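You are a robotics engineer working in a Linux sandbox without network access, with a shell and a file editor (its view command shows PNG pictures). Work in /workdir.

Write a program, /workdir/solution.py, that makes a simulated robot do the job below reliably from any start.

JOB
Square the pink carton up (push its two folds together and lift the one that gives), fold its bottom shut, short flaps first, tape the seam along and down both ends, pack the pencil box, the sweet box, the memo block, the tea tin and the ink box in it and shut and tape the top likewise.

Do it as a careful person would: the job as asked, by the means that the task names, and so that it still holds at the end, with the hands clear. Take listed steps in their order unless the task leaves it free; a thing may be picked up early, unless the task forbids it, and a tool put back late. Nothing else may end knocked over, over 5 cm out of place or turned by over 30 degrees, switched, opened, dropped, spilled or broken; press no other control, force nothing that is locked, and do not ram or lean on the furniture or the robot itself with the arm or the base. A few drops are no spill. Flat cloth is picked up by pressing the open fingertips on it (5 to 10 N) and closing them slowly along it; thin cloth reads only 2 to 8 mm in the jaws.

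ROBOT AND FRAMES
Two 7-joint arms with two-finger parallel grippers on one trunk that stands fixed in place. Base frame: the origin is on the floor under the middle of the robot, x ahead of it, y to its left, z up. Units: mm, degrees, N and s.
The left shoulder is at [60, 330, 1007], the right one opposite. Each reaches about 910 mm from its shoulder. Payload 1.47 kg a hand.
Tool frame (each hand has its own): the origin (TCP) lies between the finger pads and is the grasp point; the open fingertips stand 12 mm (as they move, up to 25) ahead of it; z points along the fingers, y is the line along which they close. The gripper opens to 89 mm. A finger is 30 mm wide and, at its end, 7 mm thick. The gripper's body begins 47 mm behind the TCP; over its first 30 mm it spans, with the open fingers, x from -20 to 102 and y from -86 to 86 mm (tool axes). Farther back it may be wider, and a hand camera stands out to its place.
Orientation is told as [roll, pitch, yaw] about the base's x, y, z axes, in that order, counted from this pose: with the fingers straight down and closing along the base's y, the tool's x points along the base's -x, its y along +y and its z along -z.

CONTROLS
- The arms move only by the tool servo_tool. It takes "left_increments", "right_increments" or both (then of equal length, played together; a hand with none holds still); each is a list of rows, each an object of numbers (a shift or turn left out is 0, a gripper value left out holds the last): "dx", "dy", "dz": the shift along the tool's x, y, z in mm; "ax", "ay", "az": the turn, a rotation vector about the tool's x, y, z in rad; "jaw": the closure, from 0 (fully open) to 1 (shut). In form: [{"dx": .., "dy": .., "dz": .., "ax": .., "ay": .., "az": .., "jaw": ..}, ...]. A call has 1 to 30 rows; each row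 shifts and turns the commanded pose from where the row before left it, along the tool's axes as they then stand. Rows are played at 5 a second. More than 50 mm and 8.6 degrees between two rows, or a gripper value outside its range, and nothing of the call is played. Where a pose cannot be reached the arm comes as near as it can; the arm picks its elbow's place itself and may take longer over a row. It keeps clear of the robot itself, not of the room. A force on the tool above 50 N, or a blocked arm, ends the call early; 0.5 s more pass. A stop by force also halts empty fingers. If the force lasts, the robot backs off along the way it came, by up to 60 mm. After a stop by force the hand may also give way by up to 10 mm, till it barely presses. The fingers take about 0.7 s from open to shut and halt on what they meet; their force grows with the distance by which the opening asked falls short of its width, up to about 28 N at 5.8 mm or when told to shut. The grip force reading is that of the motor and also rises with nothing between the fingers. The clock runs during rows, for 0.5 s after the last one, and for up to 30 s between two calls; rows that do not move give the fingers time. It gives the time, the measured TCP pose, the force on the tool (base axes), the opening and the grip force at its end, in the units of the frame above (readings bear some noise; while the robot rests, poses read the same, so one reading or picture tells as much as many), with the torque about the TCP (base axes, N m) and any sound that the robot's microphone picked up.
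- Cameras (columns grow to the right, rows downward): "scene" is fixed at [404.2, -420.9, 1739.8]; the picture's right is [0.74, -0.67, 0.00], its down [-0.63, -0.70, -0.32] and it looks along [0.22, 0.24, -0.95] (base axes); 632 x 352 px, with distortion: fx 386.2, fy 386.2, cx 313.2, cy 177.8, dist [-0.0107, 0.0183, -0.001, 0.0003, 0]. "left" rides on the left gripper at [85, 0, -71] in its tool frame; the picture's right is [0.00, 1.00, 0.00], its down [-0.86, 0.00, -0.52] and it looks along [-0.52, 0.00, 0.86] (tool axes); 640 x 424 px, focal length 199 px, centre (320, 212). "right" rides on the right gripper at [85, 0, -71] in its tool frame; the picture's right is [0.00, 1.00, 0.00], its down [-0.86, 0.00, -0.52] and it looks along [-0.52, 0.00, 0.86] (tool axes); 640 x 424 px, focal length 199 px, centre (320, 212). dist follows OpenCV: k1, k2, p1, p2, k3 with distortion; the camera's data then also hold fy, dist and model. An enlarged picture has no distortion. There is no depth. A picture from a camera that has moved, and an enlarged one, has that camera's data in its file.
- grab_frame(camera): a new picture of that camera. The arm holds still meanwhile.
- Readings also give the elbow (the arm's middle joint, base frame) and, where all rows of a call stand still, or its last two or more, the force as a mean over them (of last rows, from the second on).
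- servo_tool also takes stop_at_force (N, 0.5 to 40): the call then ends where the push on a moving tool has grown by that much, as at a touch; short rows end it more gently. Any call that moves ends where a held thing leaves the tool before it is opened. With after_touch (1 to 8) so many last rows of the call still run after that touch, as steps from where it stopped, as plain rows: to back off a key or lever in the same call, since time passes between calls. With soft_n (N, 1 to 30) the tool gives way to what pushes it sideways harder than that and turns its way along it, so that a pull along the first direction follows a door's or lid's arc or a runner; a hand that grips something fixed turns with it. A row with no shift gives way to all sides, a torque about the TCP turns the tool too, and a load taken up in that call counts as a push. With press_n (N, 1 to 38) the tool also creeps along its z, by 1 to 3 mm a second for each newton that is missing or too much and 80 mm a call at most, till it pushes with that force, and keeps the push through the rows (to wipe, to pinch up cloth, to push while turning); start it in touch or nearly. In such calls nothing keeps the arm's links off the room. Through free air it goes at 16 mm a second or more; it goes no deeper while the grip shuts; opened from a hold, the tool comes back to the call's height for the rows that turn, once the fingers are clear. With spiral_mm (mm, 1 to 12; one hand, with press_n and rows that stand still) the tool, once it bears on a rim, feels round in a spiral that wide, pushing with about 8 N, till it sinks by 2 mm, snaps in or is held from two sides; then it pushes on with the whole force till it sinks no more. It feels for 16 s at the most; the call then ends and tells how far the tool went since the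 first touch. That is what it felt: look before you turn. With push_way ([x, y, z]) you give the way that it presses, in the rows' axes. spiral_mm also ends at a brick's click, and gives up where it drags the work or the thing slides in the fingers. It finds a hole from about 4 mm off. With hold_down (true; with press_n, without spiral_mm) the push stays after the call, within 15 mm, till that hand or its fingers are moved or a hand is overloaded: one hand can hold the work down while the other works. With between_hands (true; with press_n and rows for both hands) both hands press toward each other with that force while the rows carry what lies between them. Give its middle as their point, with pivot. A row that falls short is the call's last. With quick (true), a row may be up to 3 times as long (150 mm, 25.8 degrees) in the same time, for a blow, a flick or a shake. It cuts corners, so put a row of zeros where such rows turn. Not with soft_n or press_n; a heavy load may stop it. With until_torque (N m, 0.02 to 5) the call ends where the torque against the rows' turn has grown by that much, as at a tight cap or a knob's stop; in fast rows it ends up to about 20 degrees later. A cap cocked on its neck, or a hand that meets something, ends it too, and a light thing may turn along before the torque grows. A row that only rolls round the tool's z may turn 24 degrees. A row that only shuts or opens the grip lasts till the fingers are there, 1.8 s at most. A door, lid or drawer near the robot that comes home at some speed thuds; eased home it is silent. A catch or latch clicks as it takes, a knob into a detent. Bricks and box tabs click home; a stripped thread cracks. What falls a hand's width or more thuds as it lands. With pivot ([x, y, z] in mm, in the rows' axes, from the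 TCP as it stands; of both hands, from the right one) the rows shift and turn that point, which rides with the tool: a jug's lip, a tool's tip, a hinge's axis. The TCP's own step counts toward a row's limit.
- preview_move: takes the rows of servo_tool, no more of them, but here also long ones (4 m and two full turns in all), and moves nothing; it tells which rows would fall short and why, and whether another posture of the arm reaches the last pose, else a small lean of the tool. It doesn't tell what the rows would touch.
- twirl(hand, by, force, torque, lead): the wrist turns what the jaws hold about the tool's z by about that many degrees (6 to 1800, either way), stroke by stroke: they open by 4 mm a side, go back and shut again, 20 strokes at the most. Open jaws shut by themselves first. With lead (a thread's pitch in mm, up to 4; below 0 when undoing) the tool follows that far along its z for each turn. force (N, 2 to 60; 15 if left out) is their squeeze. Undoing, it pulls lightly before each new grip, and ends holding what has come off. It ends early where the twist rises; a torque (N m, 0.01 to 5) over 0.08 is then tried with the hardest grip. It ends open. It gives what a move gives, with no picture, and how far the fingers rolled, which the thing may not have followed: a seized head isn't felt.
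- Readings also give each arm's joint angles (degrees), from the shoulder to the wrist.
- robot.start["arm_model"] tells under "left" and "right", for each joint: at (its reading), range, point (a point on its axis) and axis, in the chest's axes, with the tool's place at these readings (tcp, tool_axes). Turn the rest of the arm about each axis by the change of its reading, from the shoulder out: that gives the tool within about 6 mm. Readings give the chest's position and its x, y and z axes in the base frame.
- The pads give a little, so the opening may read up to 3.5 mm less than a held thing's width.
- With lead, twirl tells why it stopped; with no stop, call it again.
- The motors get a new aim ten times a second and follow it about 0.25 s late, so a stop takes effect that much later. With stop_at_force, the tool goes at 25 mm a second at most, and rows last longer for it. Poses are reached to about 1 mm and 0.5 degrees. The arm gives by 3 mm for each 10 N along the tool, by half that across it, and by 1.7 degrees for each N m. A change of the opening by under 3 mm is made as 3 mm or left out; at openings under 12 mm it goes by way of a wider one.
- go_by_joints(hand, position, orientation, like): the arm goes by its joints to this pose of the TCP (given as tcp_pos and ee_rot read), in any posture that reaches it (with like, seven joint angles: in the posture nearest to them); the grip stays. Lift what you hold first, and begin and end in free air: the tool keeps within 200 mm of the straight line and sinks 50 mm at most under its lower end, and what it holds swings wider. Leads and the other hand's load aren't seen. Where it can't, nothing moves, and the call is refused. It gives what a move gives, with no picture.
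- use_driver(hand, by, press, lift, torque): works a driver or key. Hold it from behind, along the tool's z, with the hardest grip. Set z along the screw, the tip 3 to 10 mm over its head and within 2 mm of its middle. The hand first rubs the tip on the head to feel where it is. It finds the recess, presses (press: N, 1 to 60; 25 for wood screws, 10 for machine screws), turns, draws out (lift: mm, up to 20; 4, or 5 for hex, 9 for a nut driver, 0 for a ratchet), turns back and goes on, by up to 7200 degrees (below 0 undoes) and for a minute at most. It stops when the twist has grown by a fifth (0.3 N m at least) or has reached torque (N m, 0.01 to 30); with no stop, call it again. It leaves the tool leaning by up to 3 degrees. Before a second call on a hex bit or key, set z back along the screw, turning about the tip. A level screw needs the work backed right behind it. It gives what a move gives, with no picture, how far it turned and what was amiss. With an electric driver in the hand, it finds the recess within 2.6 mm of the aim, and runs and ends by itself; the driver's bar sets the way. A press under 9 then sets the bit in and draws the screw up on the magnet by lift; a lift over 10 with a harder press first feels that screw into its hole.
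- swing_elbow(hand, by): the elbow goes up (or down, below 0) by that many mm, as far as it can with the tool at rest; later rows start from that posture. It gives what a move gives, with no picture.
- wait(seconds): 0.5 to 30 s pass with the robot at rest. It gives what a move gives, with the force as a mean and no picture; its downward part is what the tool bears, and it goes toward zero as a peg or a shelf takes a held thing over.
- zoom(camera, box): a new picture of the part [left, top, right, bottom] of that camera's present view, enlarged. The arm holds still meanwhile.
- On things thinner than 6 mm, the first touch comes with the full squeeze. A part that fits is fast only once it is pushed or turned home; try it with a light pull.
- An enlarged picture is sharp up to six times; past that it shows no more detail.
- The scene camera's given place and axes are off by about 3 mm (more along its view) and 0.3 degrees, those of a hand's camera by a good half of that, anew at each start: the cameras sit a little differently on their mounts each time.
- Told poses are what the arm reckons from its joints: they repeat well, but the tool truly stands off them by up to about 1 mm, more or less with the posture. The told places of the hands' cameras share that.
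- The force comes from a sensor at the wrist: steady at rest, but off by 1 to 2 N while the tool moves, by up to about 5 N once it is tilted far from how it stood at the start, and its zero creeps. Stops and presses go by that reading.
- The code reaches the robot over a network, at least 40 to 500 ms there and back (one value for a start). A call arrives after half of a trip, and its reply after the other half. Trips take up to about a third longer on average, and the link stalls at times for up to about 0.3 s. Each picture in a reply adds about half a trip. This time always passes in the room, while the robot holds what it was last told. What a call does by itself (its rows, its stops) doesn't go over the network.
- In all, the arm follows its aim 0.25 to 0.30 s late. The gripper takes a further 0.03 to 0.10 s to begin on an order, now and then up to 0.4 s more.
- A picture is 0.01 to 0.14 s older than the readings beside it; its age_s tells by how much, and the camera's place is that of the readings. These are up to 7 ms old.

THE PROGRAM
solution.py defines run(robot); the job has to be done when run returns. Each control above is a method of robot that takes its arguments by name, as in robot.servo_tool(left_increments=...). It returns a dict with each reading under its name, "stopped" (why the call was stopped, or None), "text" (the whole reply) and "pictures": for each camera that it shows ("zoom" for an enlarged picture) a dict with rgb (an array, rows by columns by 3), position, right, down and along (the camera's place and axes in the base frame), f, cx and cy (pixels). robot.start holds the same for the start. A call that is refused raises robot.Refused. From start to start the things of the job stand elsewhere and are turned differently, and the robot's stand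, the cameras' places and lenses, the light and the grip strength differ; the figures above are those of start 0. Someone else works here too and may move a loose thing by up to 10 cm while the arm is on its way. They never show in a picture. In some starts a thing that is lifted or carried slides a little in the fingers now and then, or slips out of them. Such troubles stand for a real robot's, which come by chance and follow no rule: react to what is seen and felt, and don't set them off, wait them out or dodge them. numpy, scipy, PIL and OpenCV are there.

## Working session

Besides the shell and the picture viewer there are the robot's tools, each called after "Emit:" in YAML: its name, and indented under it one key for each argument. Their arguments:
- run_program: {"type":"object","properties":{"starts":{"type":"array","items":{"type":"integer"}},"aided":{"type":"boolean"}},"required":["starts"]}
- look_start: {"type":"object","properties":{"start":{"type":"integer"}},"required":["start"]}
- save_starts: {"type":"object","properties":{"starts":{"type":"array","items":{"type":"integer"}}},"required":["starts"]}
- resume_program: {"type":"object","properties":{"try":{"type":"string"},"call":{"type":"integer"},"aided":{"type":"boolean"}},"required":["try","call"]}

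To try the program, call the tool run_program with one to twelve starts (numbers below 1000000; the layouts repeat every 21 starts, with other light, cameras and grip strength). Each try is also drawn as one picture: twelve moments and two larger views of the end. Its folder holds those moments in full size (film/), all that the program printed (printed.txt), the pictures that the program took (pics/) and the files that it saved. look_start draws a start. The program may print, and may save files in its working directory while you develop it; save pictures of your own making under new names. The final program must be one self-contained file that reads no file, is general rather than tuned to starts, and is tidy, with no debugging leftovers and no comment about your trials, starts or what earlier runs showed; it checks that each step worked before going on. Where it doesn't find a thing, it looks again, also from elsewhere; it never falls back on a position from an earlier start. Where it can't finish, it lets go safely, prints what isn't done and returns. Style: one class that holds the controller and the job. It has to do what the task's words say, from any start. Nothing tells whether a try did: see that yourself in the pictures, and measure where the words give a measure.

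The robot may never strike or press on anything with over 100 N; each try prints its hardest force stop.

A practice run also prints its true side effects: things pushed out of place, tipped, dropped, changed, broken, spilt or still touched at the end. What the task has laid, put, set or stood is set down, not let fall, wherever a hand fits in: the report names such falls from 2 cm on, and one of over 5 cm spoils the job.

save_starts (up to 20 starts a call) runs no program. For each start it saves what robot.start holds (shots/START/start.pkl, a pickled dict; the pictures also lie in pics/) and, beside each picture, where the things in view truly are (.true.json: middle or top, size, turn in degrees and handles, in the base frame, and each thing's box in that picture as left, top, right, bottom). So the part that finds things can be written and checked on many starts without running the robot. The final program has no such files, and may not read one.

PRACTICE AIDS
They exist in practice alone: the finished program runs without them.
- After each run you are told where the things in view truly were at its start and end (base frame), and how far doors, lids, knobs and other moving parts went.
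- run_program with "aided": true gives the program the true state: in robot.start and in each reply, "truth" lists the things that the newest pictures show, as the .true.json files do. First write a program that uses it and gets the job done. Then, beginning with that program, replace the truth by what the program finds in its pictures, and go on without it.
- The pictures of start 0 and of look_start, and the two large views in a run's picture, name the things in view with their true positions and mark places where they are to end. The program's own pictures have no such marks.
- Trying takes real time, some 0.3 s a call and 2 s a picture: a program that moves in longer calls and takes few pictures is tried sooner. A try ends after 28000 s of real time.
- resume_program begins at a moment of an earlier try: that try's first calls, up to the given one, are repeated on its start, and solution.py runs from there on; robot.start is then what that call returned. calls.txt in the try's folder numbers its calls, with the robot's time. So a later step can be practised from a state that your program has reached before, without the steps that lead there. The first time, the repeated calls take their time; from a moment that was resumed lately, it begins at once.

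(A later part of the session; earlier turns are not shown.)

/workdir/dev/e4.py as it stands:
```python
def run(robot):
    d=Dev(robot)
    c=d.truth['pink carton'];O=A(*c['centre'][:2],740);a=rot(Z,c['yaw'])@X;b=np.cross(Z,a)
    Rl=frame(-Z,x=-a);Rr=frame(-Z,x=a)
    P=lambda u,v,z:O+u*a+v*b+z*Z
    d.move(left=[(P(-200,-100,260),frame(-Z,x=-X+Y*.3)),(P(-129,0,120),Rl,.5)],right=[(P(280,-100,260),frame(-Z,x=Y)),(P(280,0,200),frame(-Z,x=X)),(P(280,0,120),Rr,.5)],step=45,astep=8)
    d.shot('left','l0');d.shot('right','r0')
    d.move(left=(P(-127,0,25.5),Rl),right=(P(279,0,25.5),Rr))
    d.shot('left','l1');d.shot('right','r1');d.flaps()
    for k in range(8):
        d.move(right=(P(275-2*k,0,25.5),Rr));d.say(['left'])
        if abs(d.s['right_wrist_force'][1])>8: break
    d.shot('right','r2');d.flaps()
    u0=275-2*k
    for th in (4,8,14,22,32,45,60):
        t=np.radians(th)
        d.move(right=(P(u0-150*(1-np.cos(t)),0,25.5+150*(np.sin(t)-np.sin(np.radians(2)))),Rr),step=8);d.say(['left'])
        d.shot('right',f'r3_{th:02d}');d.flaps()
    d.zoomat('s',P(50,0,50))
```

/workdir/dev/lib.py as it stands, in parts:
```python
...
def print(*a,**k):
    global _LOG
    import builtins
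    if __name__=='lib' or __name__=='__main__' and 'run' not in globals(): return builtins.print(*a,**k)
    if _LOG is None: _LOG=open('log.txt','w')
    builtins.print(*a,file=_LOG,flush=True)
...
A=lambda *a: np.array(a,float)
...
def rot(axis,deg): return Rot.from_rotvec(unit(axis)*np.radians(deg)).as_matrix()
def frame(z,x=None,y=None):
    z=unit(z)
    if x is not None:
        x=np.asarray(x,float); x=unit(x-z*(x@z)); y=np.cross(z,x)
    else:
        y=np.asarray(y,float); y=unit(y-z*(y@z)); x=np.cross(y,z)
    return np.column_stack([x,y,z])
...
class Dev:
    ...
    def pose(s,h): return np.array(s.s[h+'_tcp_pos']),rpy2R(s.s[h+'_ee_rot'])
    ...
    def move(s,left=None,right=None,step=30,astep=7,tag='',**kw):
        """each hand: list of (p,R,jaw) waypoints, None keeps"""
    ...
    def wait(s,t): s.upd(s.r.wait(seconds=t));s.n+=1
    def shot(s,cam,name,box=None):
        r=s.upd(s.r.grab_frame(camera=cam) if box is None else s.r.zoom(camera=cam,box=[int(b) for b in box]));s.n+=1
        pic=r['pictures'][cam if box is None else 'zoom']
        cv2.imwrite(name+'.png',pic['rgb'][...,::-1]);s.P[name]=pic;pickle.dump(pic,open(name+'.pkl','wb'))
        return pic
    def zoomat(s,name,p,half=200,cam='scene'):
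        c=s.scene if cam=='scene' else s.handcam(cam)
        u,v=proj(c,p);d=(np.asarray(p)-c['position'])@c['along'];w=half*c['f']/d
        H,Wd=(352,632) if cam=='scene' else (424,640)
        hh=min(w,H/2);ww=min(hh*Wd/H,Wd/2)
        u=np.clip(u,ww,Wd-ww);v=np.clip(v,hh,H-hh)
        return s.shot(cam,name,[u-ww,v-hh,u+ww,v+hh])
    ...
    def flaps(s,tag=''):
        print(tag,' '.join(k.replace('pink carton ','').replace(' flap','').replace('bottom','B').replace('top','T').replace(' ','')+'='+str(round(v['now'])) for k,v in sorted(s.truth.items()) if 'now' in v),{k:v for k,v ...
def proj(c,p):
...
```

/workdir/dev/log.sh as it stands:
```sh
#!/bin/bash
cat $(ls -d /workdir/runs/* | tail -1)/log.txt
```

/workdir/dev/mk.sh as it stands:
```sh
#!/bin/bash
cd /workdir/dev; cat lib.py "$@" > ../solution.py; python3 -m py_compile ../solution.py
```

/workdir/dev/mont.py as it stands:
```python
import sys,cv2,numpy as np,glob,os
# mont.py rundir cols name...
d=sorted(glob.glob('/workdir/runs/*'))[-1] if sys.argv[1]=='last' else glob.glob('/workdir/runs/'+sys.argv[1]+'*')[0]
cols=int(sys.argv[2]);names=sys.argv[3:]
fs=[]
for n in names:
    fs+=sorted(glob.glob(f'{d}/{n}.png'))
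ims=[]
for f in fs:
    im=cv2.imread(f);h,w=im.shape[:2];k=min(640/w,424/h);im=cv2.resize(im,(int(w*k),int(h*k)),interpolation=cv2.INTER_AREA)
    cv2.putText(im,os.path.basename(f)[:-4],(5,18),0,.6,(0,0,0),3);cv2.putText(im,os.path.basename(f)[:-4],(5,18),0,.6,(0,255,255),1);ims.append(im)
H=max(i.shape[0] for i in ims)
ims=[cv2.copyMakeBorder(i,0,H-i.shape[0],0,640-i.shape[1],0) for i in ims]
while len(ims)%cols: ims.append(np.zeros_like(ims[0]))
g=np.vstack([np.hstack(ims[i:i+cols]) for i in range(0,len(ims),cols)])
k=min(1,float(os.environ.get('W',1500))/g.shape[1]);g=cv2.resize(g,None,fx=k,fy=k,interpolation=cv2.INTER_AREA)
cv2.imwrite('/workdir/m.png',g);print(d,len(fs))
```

View /workdir/m.png

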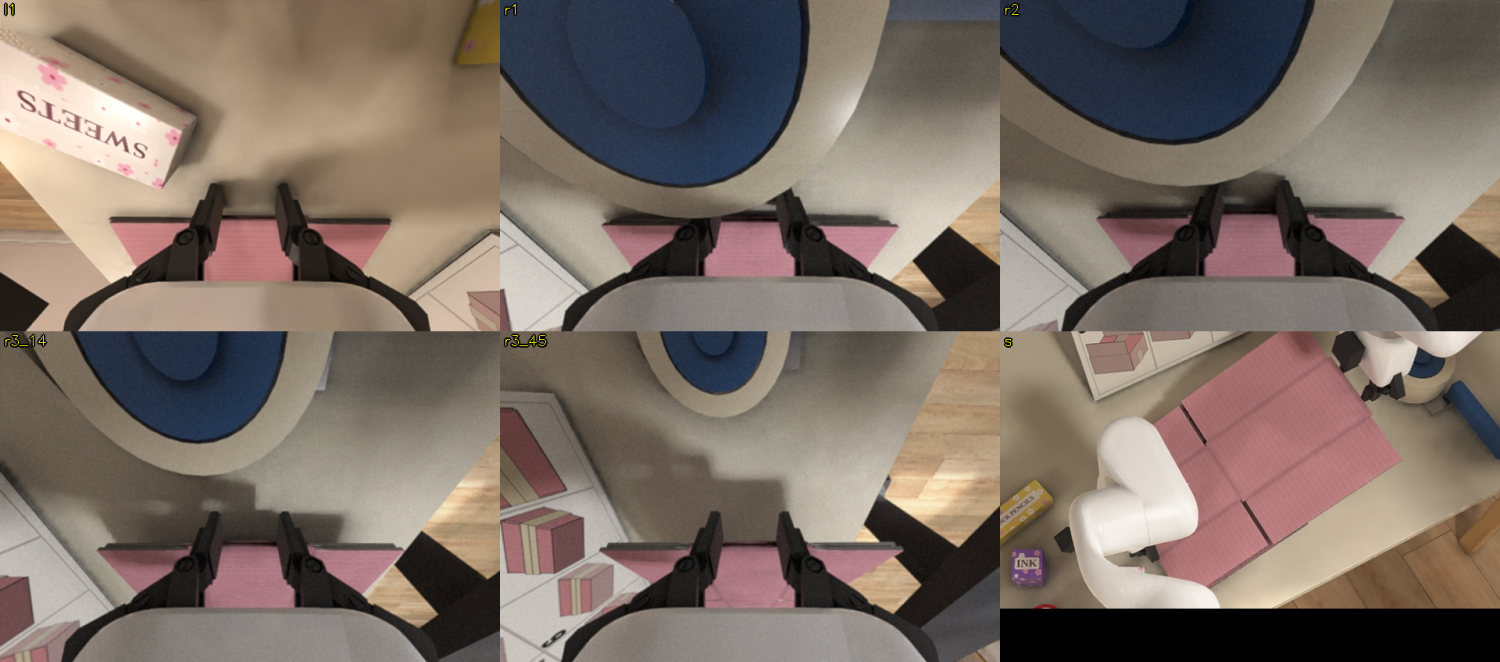

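```bash
cd /workdir/dev; cat > e5.py <<'EOF'
def run(robot):
    d=Dev(robot);d.verbose=False
    O=A(667,-148,740);a=rot(Z,-88)@X;b=np.cross(Z,a)
    Rl=frame(-Z,x=-a);Rr=frame(-Z,x=a)
    P=lambda u,v,z:O+u*a+v*b+z*Z
    def rep(n):
        d.shot('right',n);s=d.s
        print(n,(d.pose('left')[0]-O)@a,(d.pose('right')[0]-O)@a,d.pose('right')[0][2],s['left_wrist_force'],s['right_wrist_force'],d.truth['pink carton back wall']['now'],d.truth['pink carton']['tilt'])
    d.zoomat('fold',P(248,0,8),10,'right')
    for k in range(1,9):
        d.move(right=(P(261-2*k,0,25.5),Rr),left=(P(-127+2*k,0,25.5),Rl),step=1)
        rep(f'p{k}')
        if abs(d.s['right_wrist_force'][1])>38: break
    u=261-2*k
    for z in (2,4,7,10,15,20):
        d.move(right=(P(u,0,25.5+z),Rr),step=1);rep(f'z{z}')
    d.zoomat('s',P(50,0,50))
EOF
./mk.sh e5.py
```

```text
(no output)
```

Emit:
resume_program:
  try: "007_start7"
  call: 15
  aided: true

```text
start 7: the program ran to its end; ended at 39 s after 31 calls; force stops 0; side effects: parcel is still touched; parcel right is still touched; parcel left is still touched; picture: runs/008_start7/film.png
truly, at the start (base frame, mm): pink carton middle [667.0, -148.0, 742.0], turned -88.0 degrees; pencil box middle [769.0, 140.0, 751.0], turned -76.0 degrees; pink carton inside top [622.0, -149.0, 818.0], turned -88.0 degrees; sweet box middle [584.0, 42.0, 753.0], turned 152.0 degrees; memo block middle [712.0, 270.0, 755.0], turned -30.0 degrees; tea tin middle [596.0, 161.0, 759.0], turned -148.0 degrees; ink box middle [684.0, 148.0, 760.0], turned -116.0 degrees; pink carton back bottom flap middle [582.0, -301.0, 751.0], turned to 0.0 degrees (shut 90.0, open 0.0); pink carton back wall middle [671.0, -298.0,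 751.0], turned to 178.0 degrees (shut 90.0, open 0.0); pink carton front bottom flap middle [578.0, -151.0, 742.0], turned to 0.0 degrees (shut 90.0, open 0.0); pink carton left bottom flap middle [581.0, -120.0, 748.0], turned to 0.0 degrees (shut 90.0, open 0.0); pink carton back top flap middle [760.0, -295.0, 751.0], turned to 0.0 degrees (shut 90.0, open 0.0); pink carton left wall middle [666.0, -118.0, 748.0], turned to 2.0 degrees (shut 90.0, open 0.0); blue tape gun middle [668.0, -523.0, 769.0], turned 2.0 degrees; pink carton front top flap middle [755.0, -145.0, 742.0], turned to 0.0 degrees (shut 90.0, open 0.0); pink carton left top flap middle [751.0, -115.0, 748.0], turned to 0.0 degrees (shut 90.0, open 0.0)
truly, at the end (base frame, mm): pink carton middle [669.0, -141.0, 748.0], turned -89.0 degrees; pencil box middle [769.0, 140.0, 751.0], turned -76.0 degrees; pink carton inside top [624.0, -138.0, 824.0], turned -89.0 degrees; sweet box middle [584.0, 42.0, 753.0], turned 152.0 degrees; memo block middle [712.0, 270.0, 755.0], turned -30.0 degrees; tea tin middle [596.0, 161.0, 759.0], turned -148.0 degrees; ink box middle [684.0, 148.0, 760.0], turned -116.0 degrees; pink carton left wall middle [668.0, -111.0, 753.0], turned to 2.0 degrees (shut 90.0, open 0.0); pink carton right wall middle [672.0, -321.0, 761.0], turned to 2.0 degrees (shut 90.0, open 0.0); blue tape gun middle [668.0, -523.0, 769.0], turned 2.0 degrees; pink carton back wall middle [672.0, -291.0, 766.0], turned to 178.0 degrees (shut 90.0, open 0.0); pink carton left top flap middle [753.0, -109.0, 753.0], turned to 0.0 degrees (shut 90.0, open 0.0); pink carton left bottom flap middle [583.0, -113.0, 753.0], turned to 0.0 degrees (shut 90.0, open 0.0); pink carton right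 top flap middle [757.0, -319.0, 761.0], turned to -0.0 degrees (shut 90.0, open 0.0); pink carton right bottom flap middle [587.0, -323.0, 761.0], turned to 0.1 degrees (shut 90.0, open 0.0); pink carton front top flap middle [758.0, -140.0, 748.0], turned to -0.0 degrees (shut 90.0, open 0.0)
truly, parts that move: pink carton back bottom flap turns from 90 (shut) to 0 (open) degrees: 0 at the start, 0 to 0 on the way, 0 at the end; pink carton back wall turns from 90 (shut) to 0 (open) degrees: 178 at the start, 178 to 178 on the way, 178 at the end; pink carton front bottom flap turns from 90 (shut) to 0 (open) degrees: 0 at the start, 0 to 0 on the way, 0 at the end; pink carton left bottom flap turns from 90 (shut) to 0 (open) degrees: 0 at the start, 0 to 0 on the way, 0 at the end; pink carton back top flap turns from 90 (shut) to 0 (open) degrees: 0 at the start, 0 to 0 on the way, 0 at the end; pink carton left wall turns from 90 (shut) to 0 (open) degrees: 2 at the start, 2 to 2 on the way, 2 at the end; pink carton front top flap turns from 90 (shut) to 0 (open) degrees: 0 at the start, 0 to 0 on the way, -0 at the end; pink carton left top flap turns from 90 (shut) to 0 (open) degrees: 0 at the start, 0 to 0 on the way, 0 at the end
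```

```bash
cd /workdir/dev; ./log.sh | cut -c1-170
```

```text
p1 -127.64092781642512 261.2515504553382 765.2 [-0.5, 4.6, -0.4] [0.5, -4.5, -0.4] 178.0 0
   !! left off by 5.1 mm 0.2 deg
   !! right off by 4.4 mm 0.4 deg
p2 -127.71992720110553 261.3479995883698 765.5 [-0.6, 6.5, -0.5] [0.6, -6.2, -0.4] 178.0 0
   !! left off by 6.6 mm 0.4 deg
   !! right off by 6.8 mm 0.4 deg
p3 -127.21325188825548 261.74426596950724 765.3 [-0.7, 8.2, -0.4] [0.8, -8.1, -0.2] 178.0 0
   !! left off by 8.3 mm 0.6 deg
   !! right off by 8.7 mm 0.6 deg
p4 -126.79953575876685 261.6443268868053 765.6 [-1.0, 10.9, -0.3] [0.8, -10.5, -0.1] 178.0 0
   !! left off by 10.0 mm 0.7 deg
   !! right off by 10.9 mm 0.9 deg
p5 -126.48924866165036 261.84769500187934 765.7 [-1.1, 12.9, 0.5] [0.9, -12.8, -0.4] 178.0 0
   !! left off by 12.0 mm 1.0 deg
   !! right off by 13.3 mm 1.1 deg
p6 -126.24749110020355 262.23000158433575 766.2 [-1.6, 15.5, 1.0] [1.2, -15.5, -0.2] 178.0 0
   !! left off by 13.8 mm 1.1 deg
   !! right off by 15.4 mm 1.2 deg
p7 -126.13708216849089 262.3334306167079 766.6 [-1.8, 17.2, 1.8] [0.9, -16.9, -0.1] 178.0 0
   !! left off by 15.7 mm 1.3 deg
   !! right off by 17.5 mm 1.5 deg
p8 -125.91975425473582 262.42638980006933 766.9 [-2.1, 20.1, 2.4] [1.3, -19.8, -0.2] 178.0 0
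   !! right off by 17.3 mm 1.5 deg
z2 -125.91975425473582 262.23000158433575 768.6 [-2.0, 20.0, 2.3] [1.3, -19.7, 0.0] 178.0 0
   !! right off by 17.4 mm 1.5 deg
z4 -126.01620338776746 262.32645071736744 770.5 [-1.9, 20.0, 2.4] [1.3, -19.7, 0.1] 178.0 1
   !! right off by 17.3 mm 1.5 deg
z7 -126.01620338776746 262.2230216849953 773.6 [-1.8, 20.0, 2.5] [1.4, -19.2, 0.1] 178.0 1
   !! right off by 17.3 mm 1.5 deg
z10 -125.91626430506557 262.2160417856548 776.2 [-1.7, 19.9, 2.2] [1.4, -19.0, 0.2] 178.0 2
   !! right off by 17.1 mm 1.5 deg
z15 -126.01271343809722 262.0336133686022 781.5 [-1.6, 19.9, 2.2] [1.2, -18.5, 0.4] 178.0 2
   !! right off by 16.8 mm 1.5 deg
z20 -125.91277435539531 261.7337961204965 786.6 [-1.7, 19.9, 2.2] [1.4, -19.0, 0.7] 178.0 3
```

```bash
cd /workdir/dev; cat > e5.py <<'EOF'
def run(robot):
    d=Dev(robot);d.verbose=False
    O=A(667,-148,740);a=rot(Z,-88)@X;b=np.cross(Z,a)
    Rl=frame(-Z,x=-a);Rr=frame(-Z,x=a)
    P=lambda u,v,z:O+u*a+v*b+z*Z
    def rep(n):
        d.shot('right',n);s=d.s
        print('>',n,(d.pose('left')[0]-O)@a,(d.pose('right')[0]-O)@a,d.pose('right')[0][2],s['left_wrist_force'],s['right_wrist_force'],d.truth['pink carton back wall']['now'],d.truth['pink carton']['tilt'])
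    d.zoomat('foldR',P(248,20,8),8,'right')
    d.zoomat('foldR2',P(248,55,8),15,'right')
    d.zoomat('foldL2',P(-112,55,4),15,'left')
    for k in (8,11,14,16,18,20):
        d.move(right=(P(261-2*k,0,25.5),Rr),left=(P(-127+2*k,0,25.5),Rl),step=1)
        rep(f'p{k}')
        if abs(d.s['right_wrist_force'][1])>42: break
    u=261-2*k
    for z in (3,7,15):
        d.move(right=(P(u,0,25.5+z),Rr),step=1);rep(f'z{z}')
    d.move(right=(P(u,0,25.5),Rr),step=1)
    for z in (3,7,15):
        d.move(left=(P(-127+2*k,0,25.5+z),Rl),step=1);rep(f'lz{z}')
    d.zoomat('s',P(50,0,50))
EOF
./mk.sh e5.py
```

```text
(no output)
```

Emit:
resume_program:
  try: "007_start7"
  call: 15
  aided: true

```text
start 7: the program ran to its end; ended at 74 s after 33 calls; force stops 0; side effects: parcel is still touched; parcel right is still touched; parcel back is still touched; parcel left is still touched; picture: runs/009_start7/film.png
truly, at the start (base frame, mm): pink carton middle [667.0, -148.0, 742.0], turned -88.0 degrees; pencil box middle [769.0, 140.0, 751.0], turned -76.0 degrees; pink carton inside top [622.0, -149.0, 818.0], turned -88.0 degrees; sweet box middle [584.0, 42.0, 753.0], turned 152.0 degrees; memo block middle [712.0, 270.0, 755.0], turned -30.0 degrees; tea tin middle [596.0, 161.0, 759.0], turned -148.0 degrees; ink box middle [684.0, 148.0, 760.0], turned -116.0 degrees; pink carton back bottom flap middle [582.0, -301.0, 751.0], turned to 0.0 degrees (shut 90.0, open 0.0); pink carton back wall middle [671.0, -298.0, 751.0], turned to 178.0 degrees (shut 90.0, open 0.0); pink carton front bottom flap middle [578.0, -151.0, 742.0], turned to 0.0 degrees (shut 90.0, open 0.0); pink carton left bottom flap middle [581.0, -120.0, 748.0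], turned to 0.0 degrees (shut 90.0, open 0.0); pink carton back top flap middle [760.0, -295.0, 751.0], turned to 0.0 degrees (shut 90.0, open 0.0); pink carton left wall middle [666.0, -118.0, 748.0], turned to 2.0 degrees (shut 90.0, open 0.0); blue tape gun middle [668.0, -523.0, 769.0], turned 2.0 degrees; pink carton front top flap middle [755.0, -145.0, 742.0], turned to 0.0 degrees (shut 90.0, open 0.0); pink carton left top flap middle [751.0, -115.0, 748.0], turned to 0.0 degrees (shut 90.0, open 0.0)
truly, at the end (base frame, mm): pink carton middle [673.0, -147.0, 746.0], turned -90.0 degrees; pencil box middle [769.0, 140.0, 751.0], turned -76.0 degrees; pink carton inside top [629.0, -149.0, 823.0], turned -90.0 degrees; sweet box middle [584.0, 42.0, 753.0], turned 152.0 degrees; memo block middle [712.0, 270.0, 755.0], turned -30.0 degrees; tea tin middle [596.0, 161.0, 759.0], turned -148.0 degrees; ink box middle [684.0, 148.0, 760.0], turned -116.0 degrees; pink carton right wall middle [672.0, -327.0, 744.0], turned to 3.4 degrees (shut 90.0, open 0.0); pink carton left wall middle [674.0, -117.0, 755.0], turned to 3.4 degrees (shut 90.0, open 0.0); blue tape gun middle [668.0, -523.0, 769.0], turned 2.0 degrees; pink carton back wall middle [673.0, -297.0, 753.0], turned to 176.6 degrees (shut 90.0, open 0.0); pink carton right top flap middle [757.0, -327.0, 743.0], turned to 0.3 degrees (shut 90.0, open 0.0); pink carton left top flap middle [759.0, -117.0, 755.0], turned to 0.0 degrees (shut 90.0, open 0.0); pink carton left bottom flap middle [589.0, -116.0, 756.0], turned to 0.0 degrees (shut 90.0, open 0.0); pink carton right bottom flap middle [587.0, -326.0, 744.0], turned to -0.0 degrees (shut 90.0, open 0.0); pink carton back top flap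 middle [761.0, -297.0, 753.0], turned to 0.0 degrees (shut 90.0, open 0.0)
truly, parts that move: pink carton back bottom flap turns from 90 (shut) to 0 (open) degrees: 0 at the start, 0 to 0 on the way, 0 at the end; pink carton back wall turns from 90 (shut) to 0 (open) degrees: 178 at the start, 171.2 to 178 on the way, 176.6 at the end; pink carton front bottom flap turns from 90 (shut) to 0 (open) degrees: 0 at the start, 0 to 0 on the way, 0 at the end; pink carton left bottom flap turns from 90 (shut) to 0 (open) degrees: 0 at the start, 0 to 0 on the way, 0 at the end; pink carton back top flap turns from 90 (shut) to 0 (open) degrees: 0 at the start, 0 to 0 on the way, 0 at the end; pink carton left wall turns from 90 (shut) to 0 (open) degrees: 2 at the start, 2 to 8.9 on the way, 3.4 at the end; pink carton front top flap turns from 90 (shut) to 0 (open) degrees: 0 at the start, 0 to 0 on the way, 0 at the end; pink carton left top flap turns from 90 (shut) to 0 (open) degrees: 0 at the start, 0 to 0 on the way, 0 at the end
```

```bash
cd /workdir/dev; ./log.sh | grep -v '!!' | cut -c1-170; python3 mont.py last 2 'fold*' s
```

```text
> p8 -125.85820461840666 262.23000158433575 765.8 [-1.3, 18.9, 2.2] [1.3, -18.6, -0.2] 178.0 0
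> p11 -125.28871021149212 262.6227780158029 766.2 [-3.2, 26.8, 3.8] [1.6, -25.5, 0.4] 177.8 0
> p14 -124.52631753851425 262.90863546522763 766.8 [-4.4, 33.0, 5.9] [1.5, -32.0, 0.2] 177.7 0
> p16 -123.87433379724902 263.21543261267385 767.0 [-4.6, 37.9, 6.7] [1.7, -36.4, 0.8] 177.7 0
> p18 -123.75345501652562 263.71163807651317 767.4 [-0.4, 1.1, 0.5] [-0.7, -0.6, -0.2] 177.6 0
> p20 -120.8190526637324 266.27166478039004 766.3 [-0.2, 0.6, 1.3] [-0.3, -0.1, -0.5] 178.0 0
> z3 -138.20591413839398 248.65224613555705 771.3 [-3.3, 24.2, 6.5] [2.6, -28.1, 0.6] 175.9 0
> z7 -138.40230235412756 248.04563174000506 775.0 [-3.1, 24.4, 6.4] [2.9, -27.8, 1.4] 174.3 0
> z15 -138.60218051953134 247.25309897773036 783.6 [-3.6, 25.0, 6.8] [2.6, -26.7, 1.8] 171.2 0
> lz3 -122.7829348210681 264.8899673709146 766.6 [-0.9, 44.4, 6.0] [2.3, -40.4, 1.0] 177.8 0
> lz7 -121.22229894421028 266.07527656465646 766.2 [-1.1, 42.2, 1.3] [2.3, -40.4, 1.2] 178.0 0
> lz15 -120.36123664626585 267.0362779453028 764.3 [-1.6, 40.8, 0.5] [1.8, -40.1, 0.2] 176.6 2
/workdir/runs/009_start7 4
```

View /workdir/m.png

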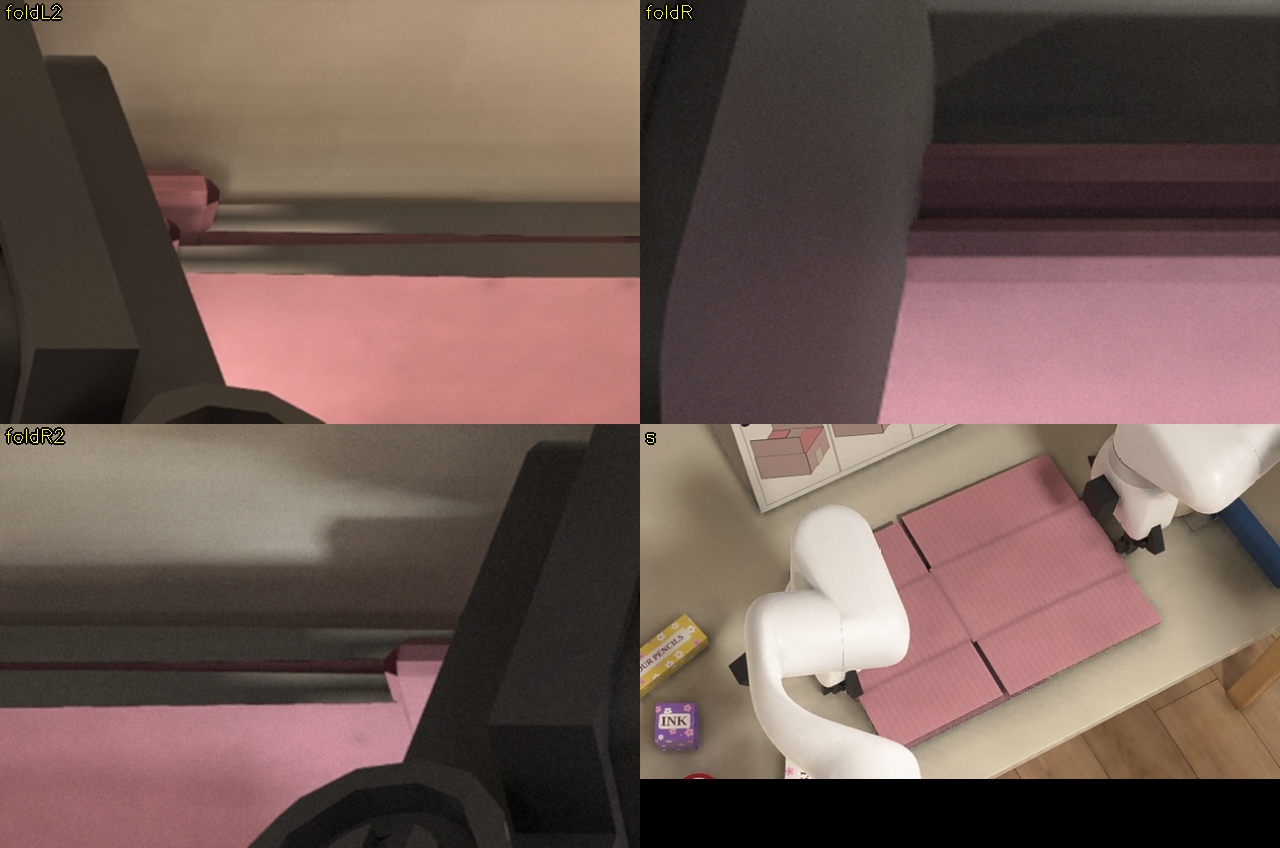

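```bash
cd /workdir/dev; cat > e6.py <<'EOF'
def run(robot):
    d=Dev(robot);d.verbose=False
    O=A(667,-148,740);a=rot(Z,-88)@X;b=np.cross(Z,a)
    Rl=frame(-Z,x=-a);Rr=frame(-Z,x=a)
    P=lambda u,v,z:O+u*a+v*b+z*Z
    def rep(n):
        d.shot('right',n);s=d.s
        if n[0]!='t': d.shot('scene','s'+n)
        print('>',n,round((d.pose('left')[0]-O)@a,1),round((d.pose('right')[0]-O)@a,1),d.pose('right')[0][2],s['left_wrist_force'],s['right_wrist_force'],d.truth['pink carton back wall']['now'],d.truth['pink carton']['tilt'],d.truth['pink carton']['centre'],s['stopped'])
    uL,uR=-127.6,261
    d.move(right=(P(uR-26,0,25.5),Rr),left=(P(uL+26,0,25.5),Rl),step=3);rep('tp')
    for th,pre in ((6,24),(10,16),(15,9),(22,4),(32,2),(45,1),(60,0)):
        t=np.radians(th)
        d.move(right=(P(uR-pre-150*(1-np.cos(t)),0,25.5+150*(np.sin(t)-np.sin(np.radians(2)))),Rr),left=(P(uL+pre,0,25.5),Rl),step=5);rep(f't{th}')
    Rl2=frame(-Z*np.cos(.52)+a*np.sin(.52),x=-a)
    corner=P(uL+16,0,19)
    d.move(left=(corner-Rl2@A(-16,0,24),Rl2));rep('lean')
    for th in (75,90,100):
        t=np.radians(th)
        d.move(right=(P(uR+4-150*(1-np.cos(t)),0,25.5+150*(np.sin(t))-18),Rr),step=8);rep(f't{th}')
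    d.move(right=(P(uR-150+30,0,25.5+132),Rr),step=8);rep('rel')
    d.move(right=(P(uR,0,300),Rr),left=(P(-200,0,200),Rl2));rep('away')
    d.wait(10);rep('late');d.flaps()
    d.zoomat('s',P(0,0,80))
EOF
./mk.sh e6.py
```

```text
(no output)
```

Emit:
resume_program:
  try: "007_start7"
  call: 15
  aided: true

```text
start 7: the program ran to its end; ended at 57 s after 36 calls; force stops 0; side effects: none; picture: runs/010_start7/film.png
truly, at the start (base frame, mm): pink carton middle [667.0, -148.0, 742.0], turned -88.0 degrees; pencil box middle [769.0, 140.0, 751.0], turned -76.0 degrees; pink carton inside top [622.0, -149.0, 818.0], turned -88.0 degrees; sweet box middle [584.0, 42.0, 753.0], turned 152.0 degrees; memo block middle [712.0, 270.0, 755.0], turned -30.0 degrees; tea tin middle [596.0, 161.0, 759.0], turned -148.0 degrees; ink box middle [684.0, 148.0, 760.0], turned -116.0 degrees; pink carton back bottom flap middle [582.0, -301.0, 751.0], turned to 0.0 degrees (shut 90.0, open 0.0); pink carton back wall middle [671.0, -298.0, 751.0], turned to 178.0 degrees (shut 90.0, open 0.0); pink carton front bottom flap middle [578.0, -151.0, 742.0], turned to 0.0 degrees (shut 90.0, open 0.0); pink carton left bottom flap middle [581.0, -120.0, 748.0], turned to 0.0 degrees (shut 90.0, open 0.0); pink carton back top flap middle [760.0, -295.0, 751.0], turned to 0.0 degrees (shut 90.0, open 0.0); pink carton left wall middle [666.0, -118.0, 748.0], turned to 2.0 degrees (shut 90.0, open 0.0); blue tape gun middle [668.0, -523.0, 769.0], turned 2.0 degrees; pink carton front top flap middle [755.0, -145.0, 742.0], turned to 0.0 degrees (shut 90.0, open 0.0); pink carton left top flap middle [751.0, -115.0, 748.0], turned to 0.0 degrees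 (shut 90.0, open 0.0)
truly, at the end (base frame, mm): pink carton middle [665.0, -127.0, 742.0], turned -89.0 degrees; pencil box middle [769.0, 140.0, 751.0], turned -76.0 degrees; pink carton inside top [620.0, -128.0, 818.0], turned -89.0 degrees; sweet box middle [584.0, 42.0, 753.0], turned 152.0 degrees; memo block middle [712.0, 270.0, 755.0], turned -30.0 degrees; tea tin middle [596.0, 161.0, 759.0], turned -148.0 degrees; ink box middle [684.0, 148.0, 760.0], turned -116.0 degrees; pink carton left wall middle [664.0, -73.0, 799.0], turned to 45.7 degrees (shut 90.0, open 0.0); pink carton left bottom flap middle [579.0, -74.0, 799.0], turned to 0.1 degrees (shut 90.0, open 0.0); pink carton left top flap middle [749.0, -71.0, 799.0], turned to 0.0 degrees (shut 90.0, open 0.0); pink carton back wall middle [666.0, -232.0, 853.0], turned to 134.3 degrees (shut 90.0, open 0.0); pink carton back top flap middle [755.0, -230.0, 853.0], turned to 0.0 degrees (shut 90.0, open 0.0); pink carton right wall middle [667.0, -286.0, 796.0], turned to 45.7 degrees (shut 90.0, open 0.0); pink carton back bottom flap middle [578.0, -233.0, 853.0], turned to 0.1 degrees (shut 90.0, open 0.0); pink carton front bottom flap middle [576.0, -128.0, 742.0], turned to 0.4 degrees (shut 90.0, open 0.0); pink carton front top flap middle [754.0, -125.0, 742.0], turned to 0.3 degrees (shut 90.0, open 0.0)
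truly, parts that move: pink carton back bottom flap turns from 90 (shut) to 0 (open) degrees: 0 at the start, 0 to 0.1 on the way, 0.1 at the end; pink carton back wall turns from 90 (shut) to 0 (open) degrees: 178 at the start, 75.6 to 178 on the way, 134.3 at the end; pink carton front bottom flap turns from 90 (shut) to 0 (open) degrees: 0 at the start, 0 to 0.4 on the way, 0.4 at the end; pink carton left bottom flap turns from 90 (shut) to 0 (open) degrees: 0 at the start, 0 to 0.1 on the way, 0.1 at the end; pink carton back top flap turns from 90 (shut) to 0 (open) degrees: 0 at the start, 0 to 0 on the way, 0 at the end; pink carton left wall turns from 90 (shut) to 0 (open) degrees: 2 at the start, 2 to 104.4 on the way, 45.7 at the end; pink carton front top flap turns from 90 (shut) to 0 (open) degrees: 0 at the start, 0 to 0.3 on the way, 0.3 at the end; pink carton left top flap turns from 90 (shut) to 0 (open) degrees: 0 at the start, 0 to 0 on the way, 0 at the end
```

```bash
cd /workdir/dev; ./log.sh | grep -v '!!' | cut -c1-170; python3 mont.py last 3 t32 t60 t90 slean away s
```

```text
> tp -124.9 262.7 766.8 [-4.2, 29.0, 5.5] [1.1, -28.4, 0.6] 177.8 0 [671.0, -142.0, 742.0] None
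> t6 -124.9 261.9 777.5 [-0.9, 26.3, 3.9] [1.7, -26.2, 0.9] 173.6 0 [671.0, -142.0, 742.0] None
> t10 -126.6 259.5 787.9 [0.2, 17.5, 2.1] [1.3, -17.9, 1.4] 169.6 0 [669.0, -141.0, 742.0] None
> t15 -127.4 257.1 799.3 [-0.1, 11.6, 0.4] [0.8, -11.3, 0.6] 165.4 0 [668.0, -140.0, 742.0] None
> t22 -129.5 253.5 817.2 [-0.4, 8.2, -0.2] [0.1, -8.2, 0.6] 165.6 3 [667.0, -139.0, 747.0] None
> t32 -132.9 245.4 841.3 [-0.6, 9.3, -0.3] [0.7, -10.0, 1.8] 165.6 7 [667.0, -134.0, 755.0] None
> t45 -129.5 219.2 867.7 [0.2, 4.2, -1.5] [0.0, -3.7, 1.0] 134.6 0 [666.0, -140.0, 742.0] None
> t60 -129.6 188.0 891.7 [0.0, 3.8, -1.5] [-0.4, -3.3, 2.0] 118.9 0 [666.0, -141.0, 742.0] None
> lean -137.1 186.1 890.6 [0.2, 2.4, -1.2] [0.1, -2.0, 0.4] 113.6 5 [666.0, -140.0, 751.0] None
> t75 -136.3 153.9 893.2 [0.0, 2.1, -1.3] [0.0, -1.6, 0.4] 99.7 5 [666.0, -141.0, 751.0] None
> t90 -136.6 115.0 898.2 [-0.1, 2.2, -1.3] [0.1, -1.7, 0.5] 84.7 5 [666.0, -141.0, 752.0] None
> t100 -139.4 92.5 895.9 [0.1, 5.9, -0.7] [-0.2, -5.4, 1.1] 75.6 6 [667.0, -138.0, 752.0] None
> rel -136.7 140.4 897.2 [0.1, 1.2, -0.7] [0.2, -0.6, 0.1] 95.2 4 [666.0, -142.0, 753.0] None
> away -199.7 260.5 1039.8 [0.2, 0.3, 0.0] [-0.1, 0.3, 0.3] 134.3 0 [665.0, -127.0, 742.0] None
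> late -199.7 260.6 1039.8 [0.1, 0.3, 0.1] [0.0, 0.4, -0.1] 134.3 0 [665.0, -127.0, 742.0] None
 backB=0 backT=0 backwall=134 frontB=0 frontT=0 leftB=0 leftT=0 leftwall=46 rightB=0 rightT=0 rightwall=46 {'centre': [665.0, -127.0, 742.0], 'yaw': -89.0, 'tilt': 0}
/workdir/runs/010_start7 6
```

View /workdir/m.png

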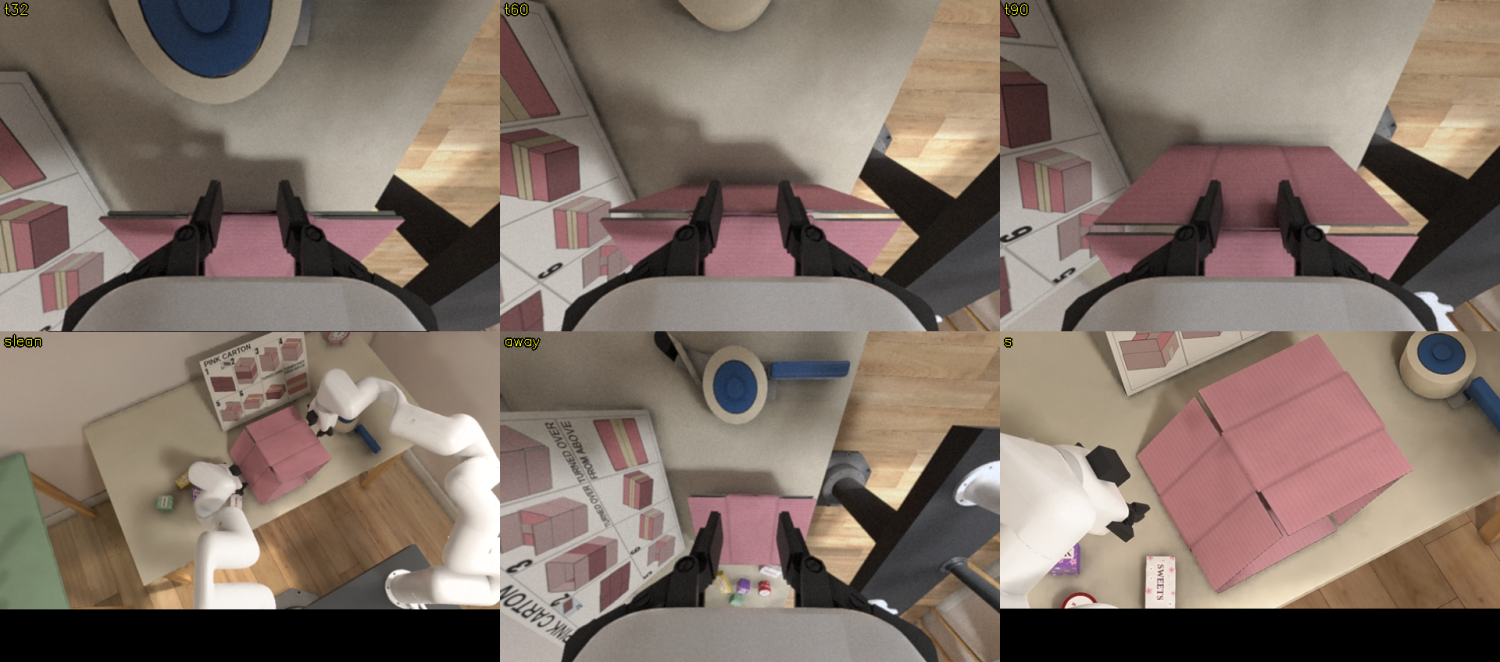

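```bash
cd /workdir/dev; tail -3 ../runs/010_start7/calls.txt; cat > e7.py <<'EOF'
def run(robot):
    d=Dev(robot);d.verbose=False
    O=A(665,-127,740);a=rot(Z,-89)@X;b=np.cross(Z,a)
    Rr=frame(-Z,x=a)
    P=lambda u,v,z:O+u*a+v*b+z*Z
    def rep(n,pic=False):
        d.shot('right',n);s=d.s
        if pic: d.zoomat('s'+n,P(0,0,80),250)
        print('>',n,s['left_wrist_force'],s['right_wrist_force'],s['stopped'],end=' ');d.flaps()
    Rl=frame(-Z+b,x=Z)
    tip=lambda p,R,z=16,x=-16:p-R@A(x,0,z)
    d.verbose=True
    d.move(left=[(P(-200,-250,220),frame(-Z,x=b)),(P(-30,-220,150),Rl,.2),(tip(P(-30,-170,40),Rl),Rl),(tip(P(-30,-110,12),Rl),Rl)])
    d.move(left=(tip(P(-30,-110,-8),Rl),Rl),step=3,stop_at_force=4)
    d.move(left=(d.pose('left')[0]-5*Z,Rl));rep('press',True)
    d.verbose=False
    C=lambda th:P(105+150*np.cos(np.radians(th))+16,0,150*np.sin(np.radians(th))+24-14)
    d.move(right=[(C(45)+25*a+50*Z,Rr),(C(45)+25*a,Rr)])
    for top in (120,135,150):
        d.move(right=[(C(t),Rr) for t in range(50,top+1,5)],step=15);rep(f'o{top}',True)
        d.move(right=[(C(t),Rr) for t in range(top,45,-5)],step=15);rep(f'r{top}')
    d.move(right=(C(45)+25*a+150*Z,Rr));rep('end',True)
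EOF
./mk.sh e7.py
```

```text
49 57.0 s grab_frame
50 57.2 s grab_frame
51 57.3 s zoom
```

Emit:
resume_program:
  try: "010_start7"
  call: 50
  aided: true

```text
start 7: the program ran to its end; ended at 98 s after 24 calls; force stops 0; side effects: parcel front bottom is still touched; picture: runs/011_start7/film.png
truly, at the start (base frame, mm): pink carton middle [667.0, -148.0, 742.0], turned -88.0 degrees; pencil box middle [769.0, 140.0, 751.0], turned -76.0 degrees; pink carton inside top [622.0, -149.0, 818.0], turned -88.0 degrees; sweet box middle [584.0, 42.0, 753.0], turned 152.0 degrees; memo block middle [712.0, 270.0, 755.0], turned -30.0 degrees; tea tin middle [596.0, 161.0, 759.0], turned -148.0 degrees; ink box middle [684.0, 148.0, 760.0], turned -116.0 degrees; pink carton back bottom flap middle [582.0, -301.0, 751.0], turned to 0.0 degrees (shut 90.0, open 0.0); pink carton back wall middle [671.0, -298.0, 751.0], turned to 178.0 degrees (shut 90.0, open 0.0); pink carton front bottom flap middle [578.0, -151.0, 742.0], turned to 0.0 degrees (shut 90.0, open 0.0); pink carton left bottom flap middle [581.0, -120.0, 748.0], turned to 0.0 degrees (shut 90.0, open 0.0); pink carton back top flap middle [760.0, -295.0, 751.0], turned to 0.0 degrees (shut 90.0, open 0.0); pink carton left wall middle [666.0, -118.0, 748.0], turned to 2.0 degrees (shut 90.0, open 0.0); blue tape gun middle [668.0, -523.0, 769.0], turned 2.0 degrees; pink carton front top flap middle [755.0, -145.0, 742.0], turned to 0.0 degrees (shut 90.0, open 0.0); pink carton left top flap middle [751.0, -115.0, 748.0], turned to 0.0 degrees (shut 90.0, open 0.0)
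truly, at the end (base frame, mm): pink carton middle [689.0, -141.0, 742.0], turned -100.0 degrees; pencil box middle [769.0, 140.0, 751.0], turned -76.0 degrees; pink carton inside top [645.0, -133.0, 819.0], turned -100.0 degrees; sweet box middle [584.0, 42.0, 753.0], turned 152.0 degrees; memo block middle [712.0, 270.0, 755.0], turned -30.0 degrees; tea tin middle [596.0, 161.0, 759.0], turned -148.0 degrees; ink box middle [684.0, 148.0, 760.0], turned -116.0 degrees; pink carton front bottom flap middle [602.0, -126.0, 742.0], turned to -0.0 degrees (shut 90.0, open 0.0); pink carton left bottom flap middle [612.0, -88.0, 779.0], turned to 1.5 degrees (shut 90.0, open 0.0); pink carton left wall middle [696.0, -102.0, 779.0], turned to 27.0 degrees (shut 90.0, open 0.0); pink carton back bottom flap middle [579.0, -257.0, 814.0], turned to 0.1 degrees (shut 90.0, open 0.0); pink carton right bottom flap middle [577.0, -297.0, 776.0], turned to -0.0 degrees (shut 90.0, open 0.0); pink carton back wall middle [667.0, -272.0, 814.0], turned to 153.0 degrees (shut 90.0, open 0.0); pink carton left top flap middle [780.0, -116.0, 779.0], turned to 0.0 degrees (shut 90.0, open 0.0); pink carton back top flap middle [754.0, -287.0, 814.0], turned to 0.0 degrees (shut 90.0, open 0.0); pink carton front top flap middle [777.0, -156.0, 742.0], turned to 0.3 degrees (shut 90.0, open 0.0)
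truly, parts that move: pink carton back bottom flap turns from 90 (shut) to 0 (open) degrees: 0 at the start, 0 to 0.1 on the way, 0.1 at the end; pink carton back wall turns from 90 (shut) to 0 (open) degrees: 178 at the start, 75.6 to 178 on the way, 153 at the end; pink carton front bottom flap turns from 90 (shut) to 0 (open) degrees: 0 at the start, 0 to 0.4 on the way, -0 at the end; pink carton left bottom flap turns from 90 (shut) to 0 (open) degrees: 0 at the start, 0 to 1.7 on the way, 1.5 at the end; pink carton back top flap turns from 90 (shut) to 0 (open) degrees: 0 at the start, 0 to 0 on the way, 0 at the end; pink carton left wall turns from 90 (shut) to 0 (open) degrees: 2 at the start, 2 to 104.4 on the way, 27 at the end; pink carton front top flap turns from 90 (shut) to 0 (open) degrees: 0 at the start, 0 to 0.3 on the way, 0.3 at the end; pink carton left top flap turns from 90 (shut) to 0 (open) degrees: 0 at the start, 0 to 0 on the way, 0 at the end
```

```bash
cd /workdir/dev; ./log.sh | cut -c1-220; python3 mont.py last 3 spress so120 so150 send o135 r150
```

```text
#1  t=63.6 l p=[554.2 -99.3 774.3] rpy=[-0.3 44.8 -179.2] F=[-0.8 0.0 0.1] T=[0.0 -0.06 0.05] w=71.2 q=-105,-45,145,104,-56,14,108 
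#2  t=65.6 l p=[554.5 -99.2 764.0] rpy=[0.0 44.9 -179.0] F=[-0.5 0.5 0.8] T=[-0.04 -0.01 0.01] w=71.2 q=-104,-47,144,103,-56,13,109 stopped in row 7 (left hand): the force on th
   !! left off by 9.4 mm 0.1 deg
#3  t=66.4 l p=[554.8 -99.6 763.2] rpy=[0.1 45.1 -178.9] F=[-1.9 1.5 6.9] T=[0.07 0.01 0.05] w=72.0 q=-104,-48,144,103,-56,13,110 
   !! left off by 4.2 mm 0.1 deg
> press [-1.9, 1.5, 6.9] [-0.1, 0.1, 0.2] None
 backB=0 backT=0 backwall=153 frontB=0 frontT=0 leftB=2 leftT=0 leftwall=27 rightB=0 rightwall=27 {'centre': [689.0, -140.0, 742.0], 'yaw': -100.0, 'tilt': 0}
> o120 [-1.7, 1.3, 6.7] [0.1, 0.1, 0.1] None
 backB=0 backT=0 backwall=153 frontB=0 frontT=0 leftB=2 leftT=0 leftwall=27 rightB=0 rightT=0 rightwall=27 {'centre': [689.0, -140.0, 742.0], 'yaw': -100.0, 'tilt': 0}
> r120 [-1.9, 1.6, 6.8] [0.0, 0.5, 0.2] None
 backB=0 backT=0 backwall=153 frontB=0 frontT=0 leftB=2 leftT=0 leftwall=27 rightB=0 rightT=0 rightwall=27 {'centre': [689.0, -140.0, 742.0], 'yaw': -100.0, 'tilt': 0}
> o135 [-2.1, 1.4, 7.2] [0.0, 0.2, 0.2] None
 backB=0 backT=0 backwall=153 frontB=0 frontT=0 leftB=2 leftT=0 leftwall=27 rightB=0 rightT=0 rightwall=27 {'centre': [689.0, -140.0, 742.0], 'yaw': -100.0, 'tilt': 0}
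> r135 [-1.7, 1.5, 6.7] [-0.1, 0.4, 0.0] None
 backB=0 backT=0 backwall=153 frontB=0 frontT=0 leftB=2 leftT=0 leftwall=27 rightB=0 rightT=0 rightwall=27 {'centre': [689.0, -141.0, 742.0], 'yaw': -100.0, 'tilt': 0}
> o150 [-1.7, 1.5, 6.8] [-0.2, 0.3, 0.5] None
 backB=0 backT=0 backwall=154 frontB=0 frontT=0 leftB=2 leftT=0 leftwall=26 rightB=0 rightT=0 rightwall=26 {'centre': [689.0, -141.0, 742.0], 'yaw': -100.0, 'tilt': 0}
> r150 [-2.1, 1.7, 7.1] [0.3, 0.4, -0.2] None
 backB=0 backT=0 backwall=153 frontB=0 frontT=0 leftB=2 leftT=0 leftwall=27 rightB=0 rightT=0 rightwall=27 {'centre': [689.0, -141.0, 742.0], 'yaw': -100.0, 'tilt': 0}
> end [-1.2, 1.3, 6.4] [0.0, 0.4, 0.0] None
 backB=0 backT=0 backwall=153 frontB=0 frontT=0 leftB=2 leftT=0 leftwall=27 rightB=0 rightT=0 rightwall=27 {'centre': [689.0, -141.0, 742.0], 'yaw': -100.0, 'tilt': 0}
/workdir/runs/011_start7 6
```

View /workdir/m.png

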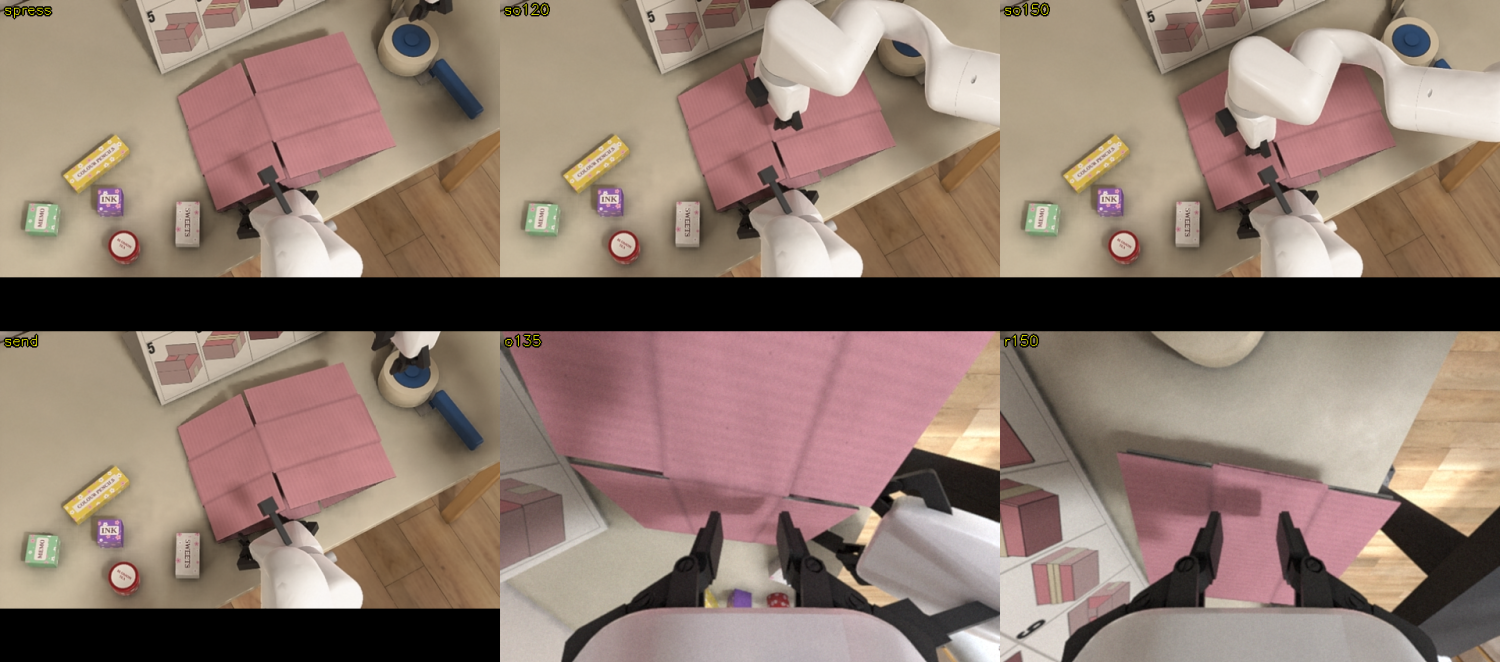

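```bash
cd /workdir/dev; sed -i 's/P(-200,-250,220),frame(-Z,x=b)),(P(-30,-220,150),Rl,.2),(tip(P(-30,-170,40),Rl),Rl),(tip(P(-30,-110,12),Rl),Rl)/P(-200,-250,220),frame(-Z,x=b)),(P(10,-250,150),Rl,.6),(tip(P(10,-200,30),Rl),Rl),(tip(P(10,-116,12),Rl),Rl)/; s/P(-30,-110,-8)/P(10,-116,-8)/; s/z=16,x=-16/z=25,x=-16/; s/Rl=frame(-Z+b,x=Z)/Rl=frame(-Z+1.4*b,x=Z)/; s/-5\*Z,Rl/-8*Z,Rl/' e7.py; ./mk.sh e7.py
```

```text
(no output)
```

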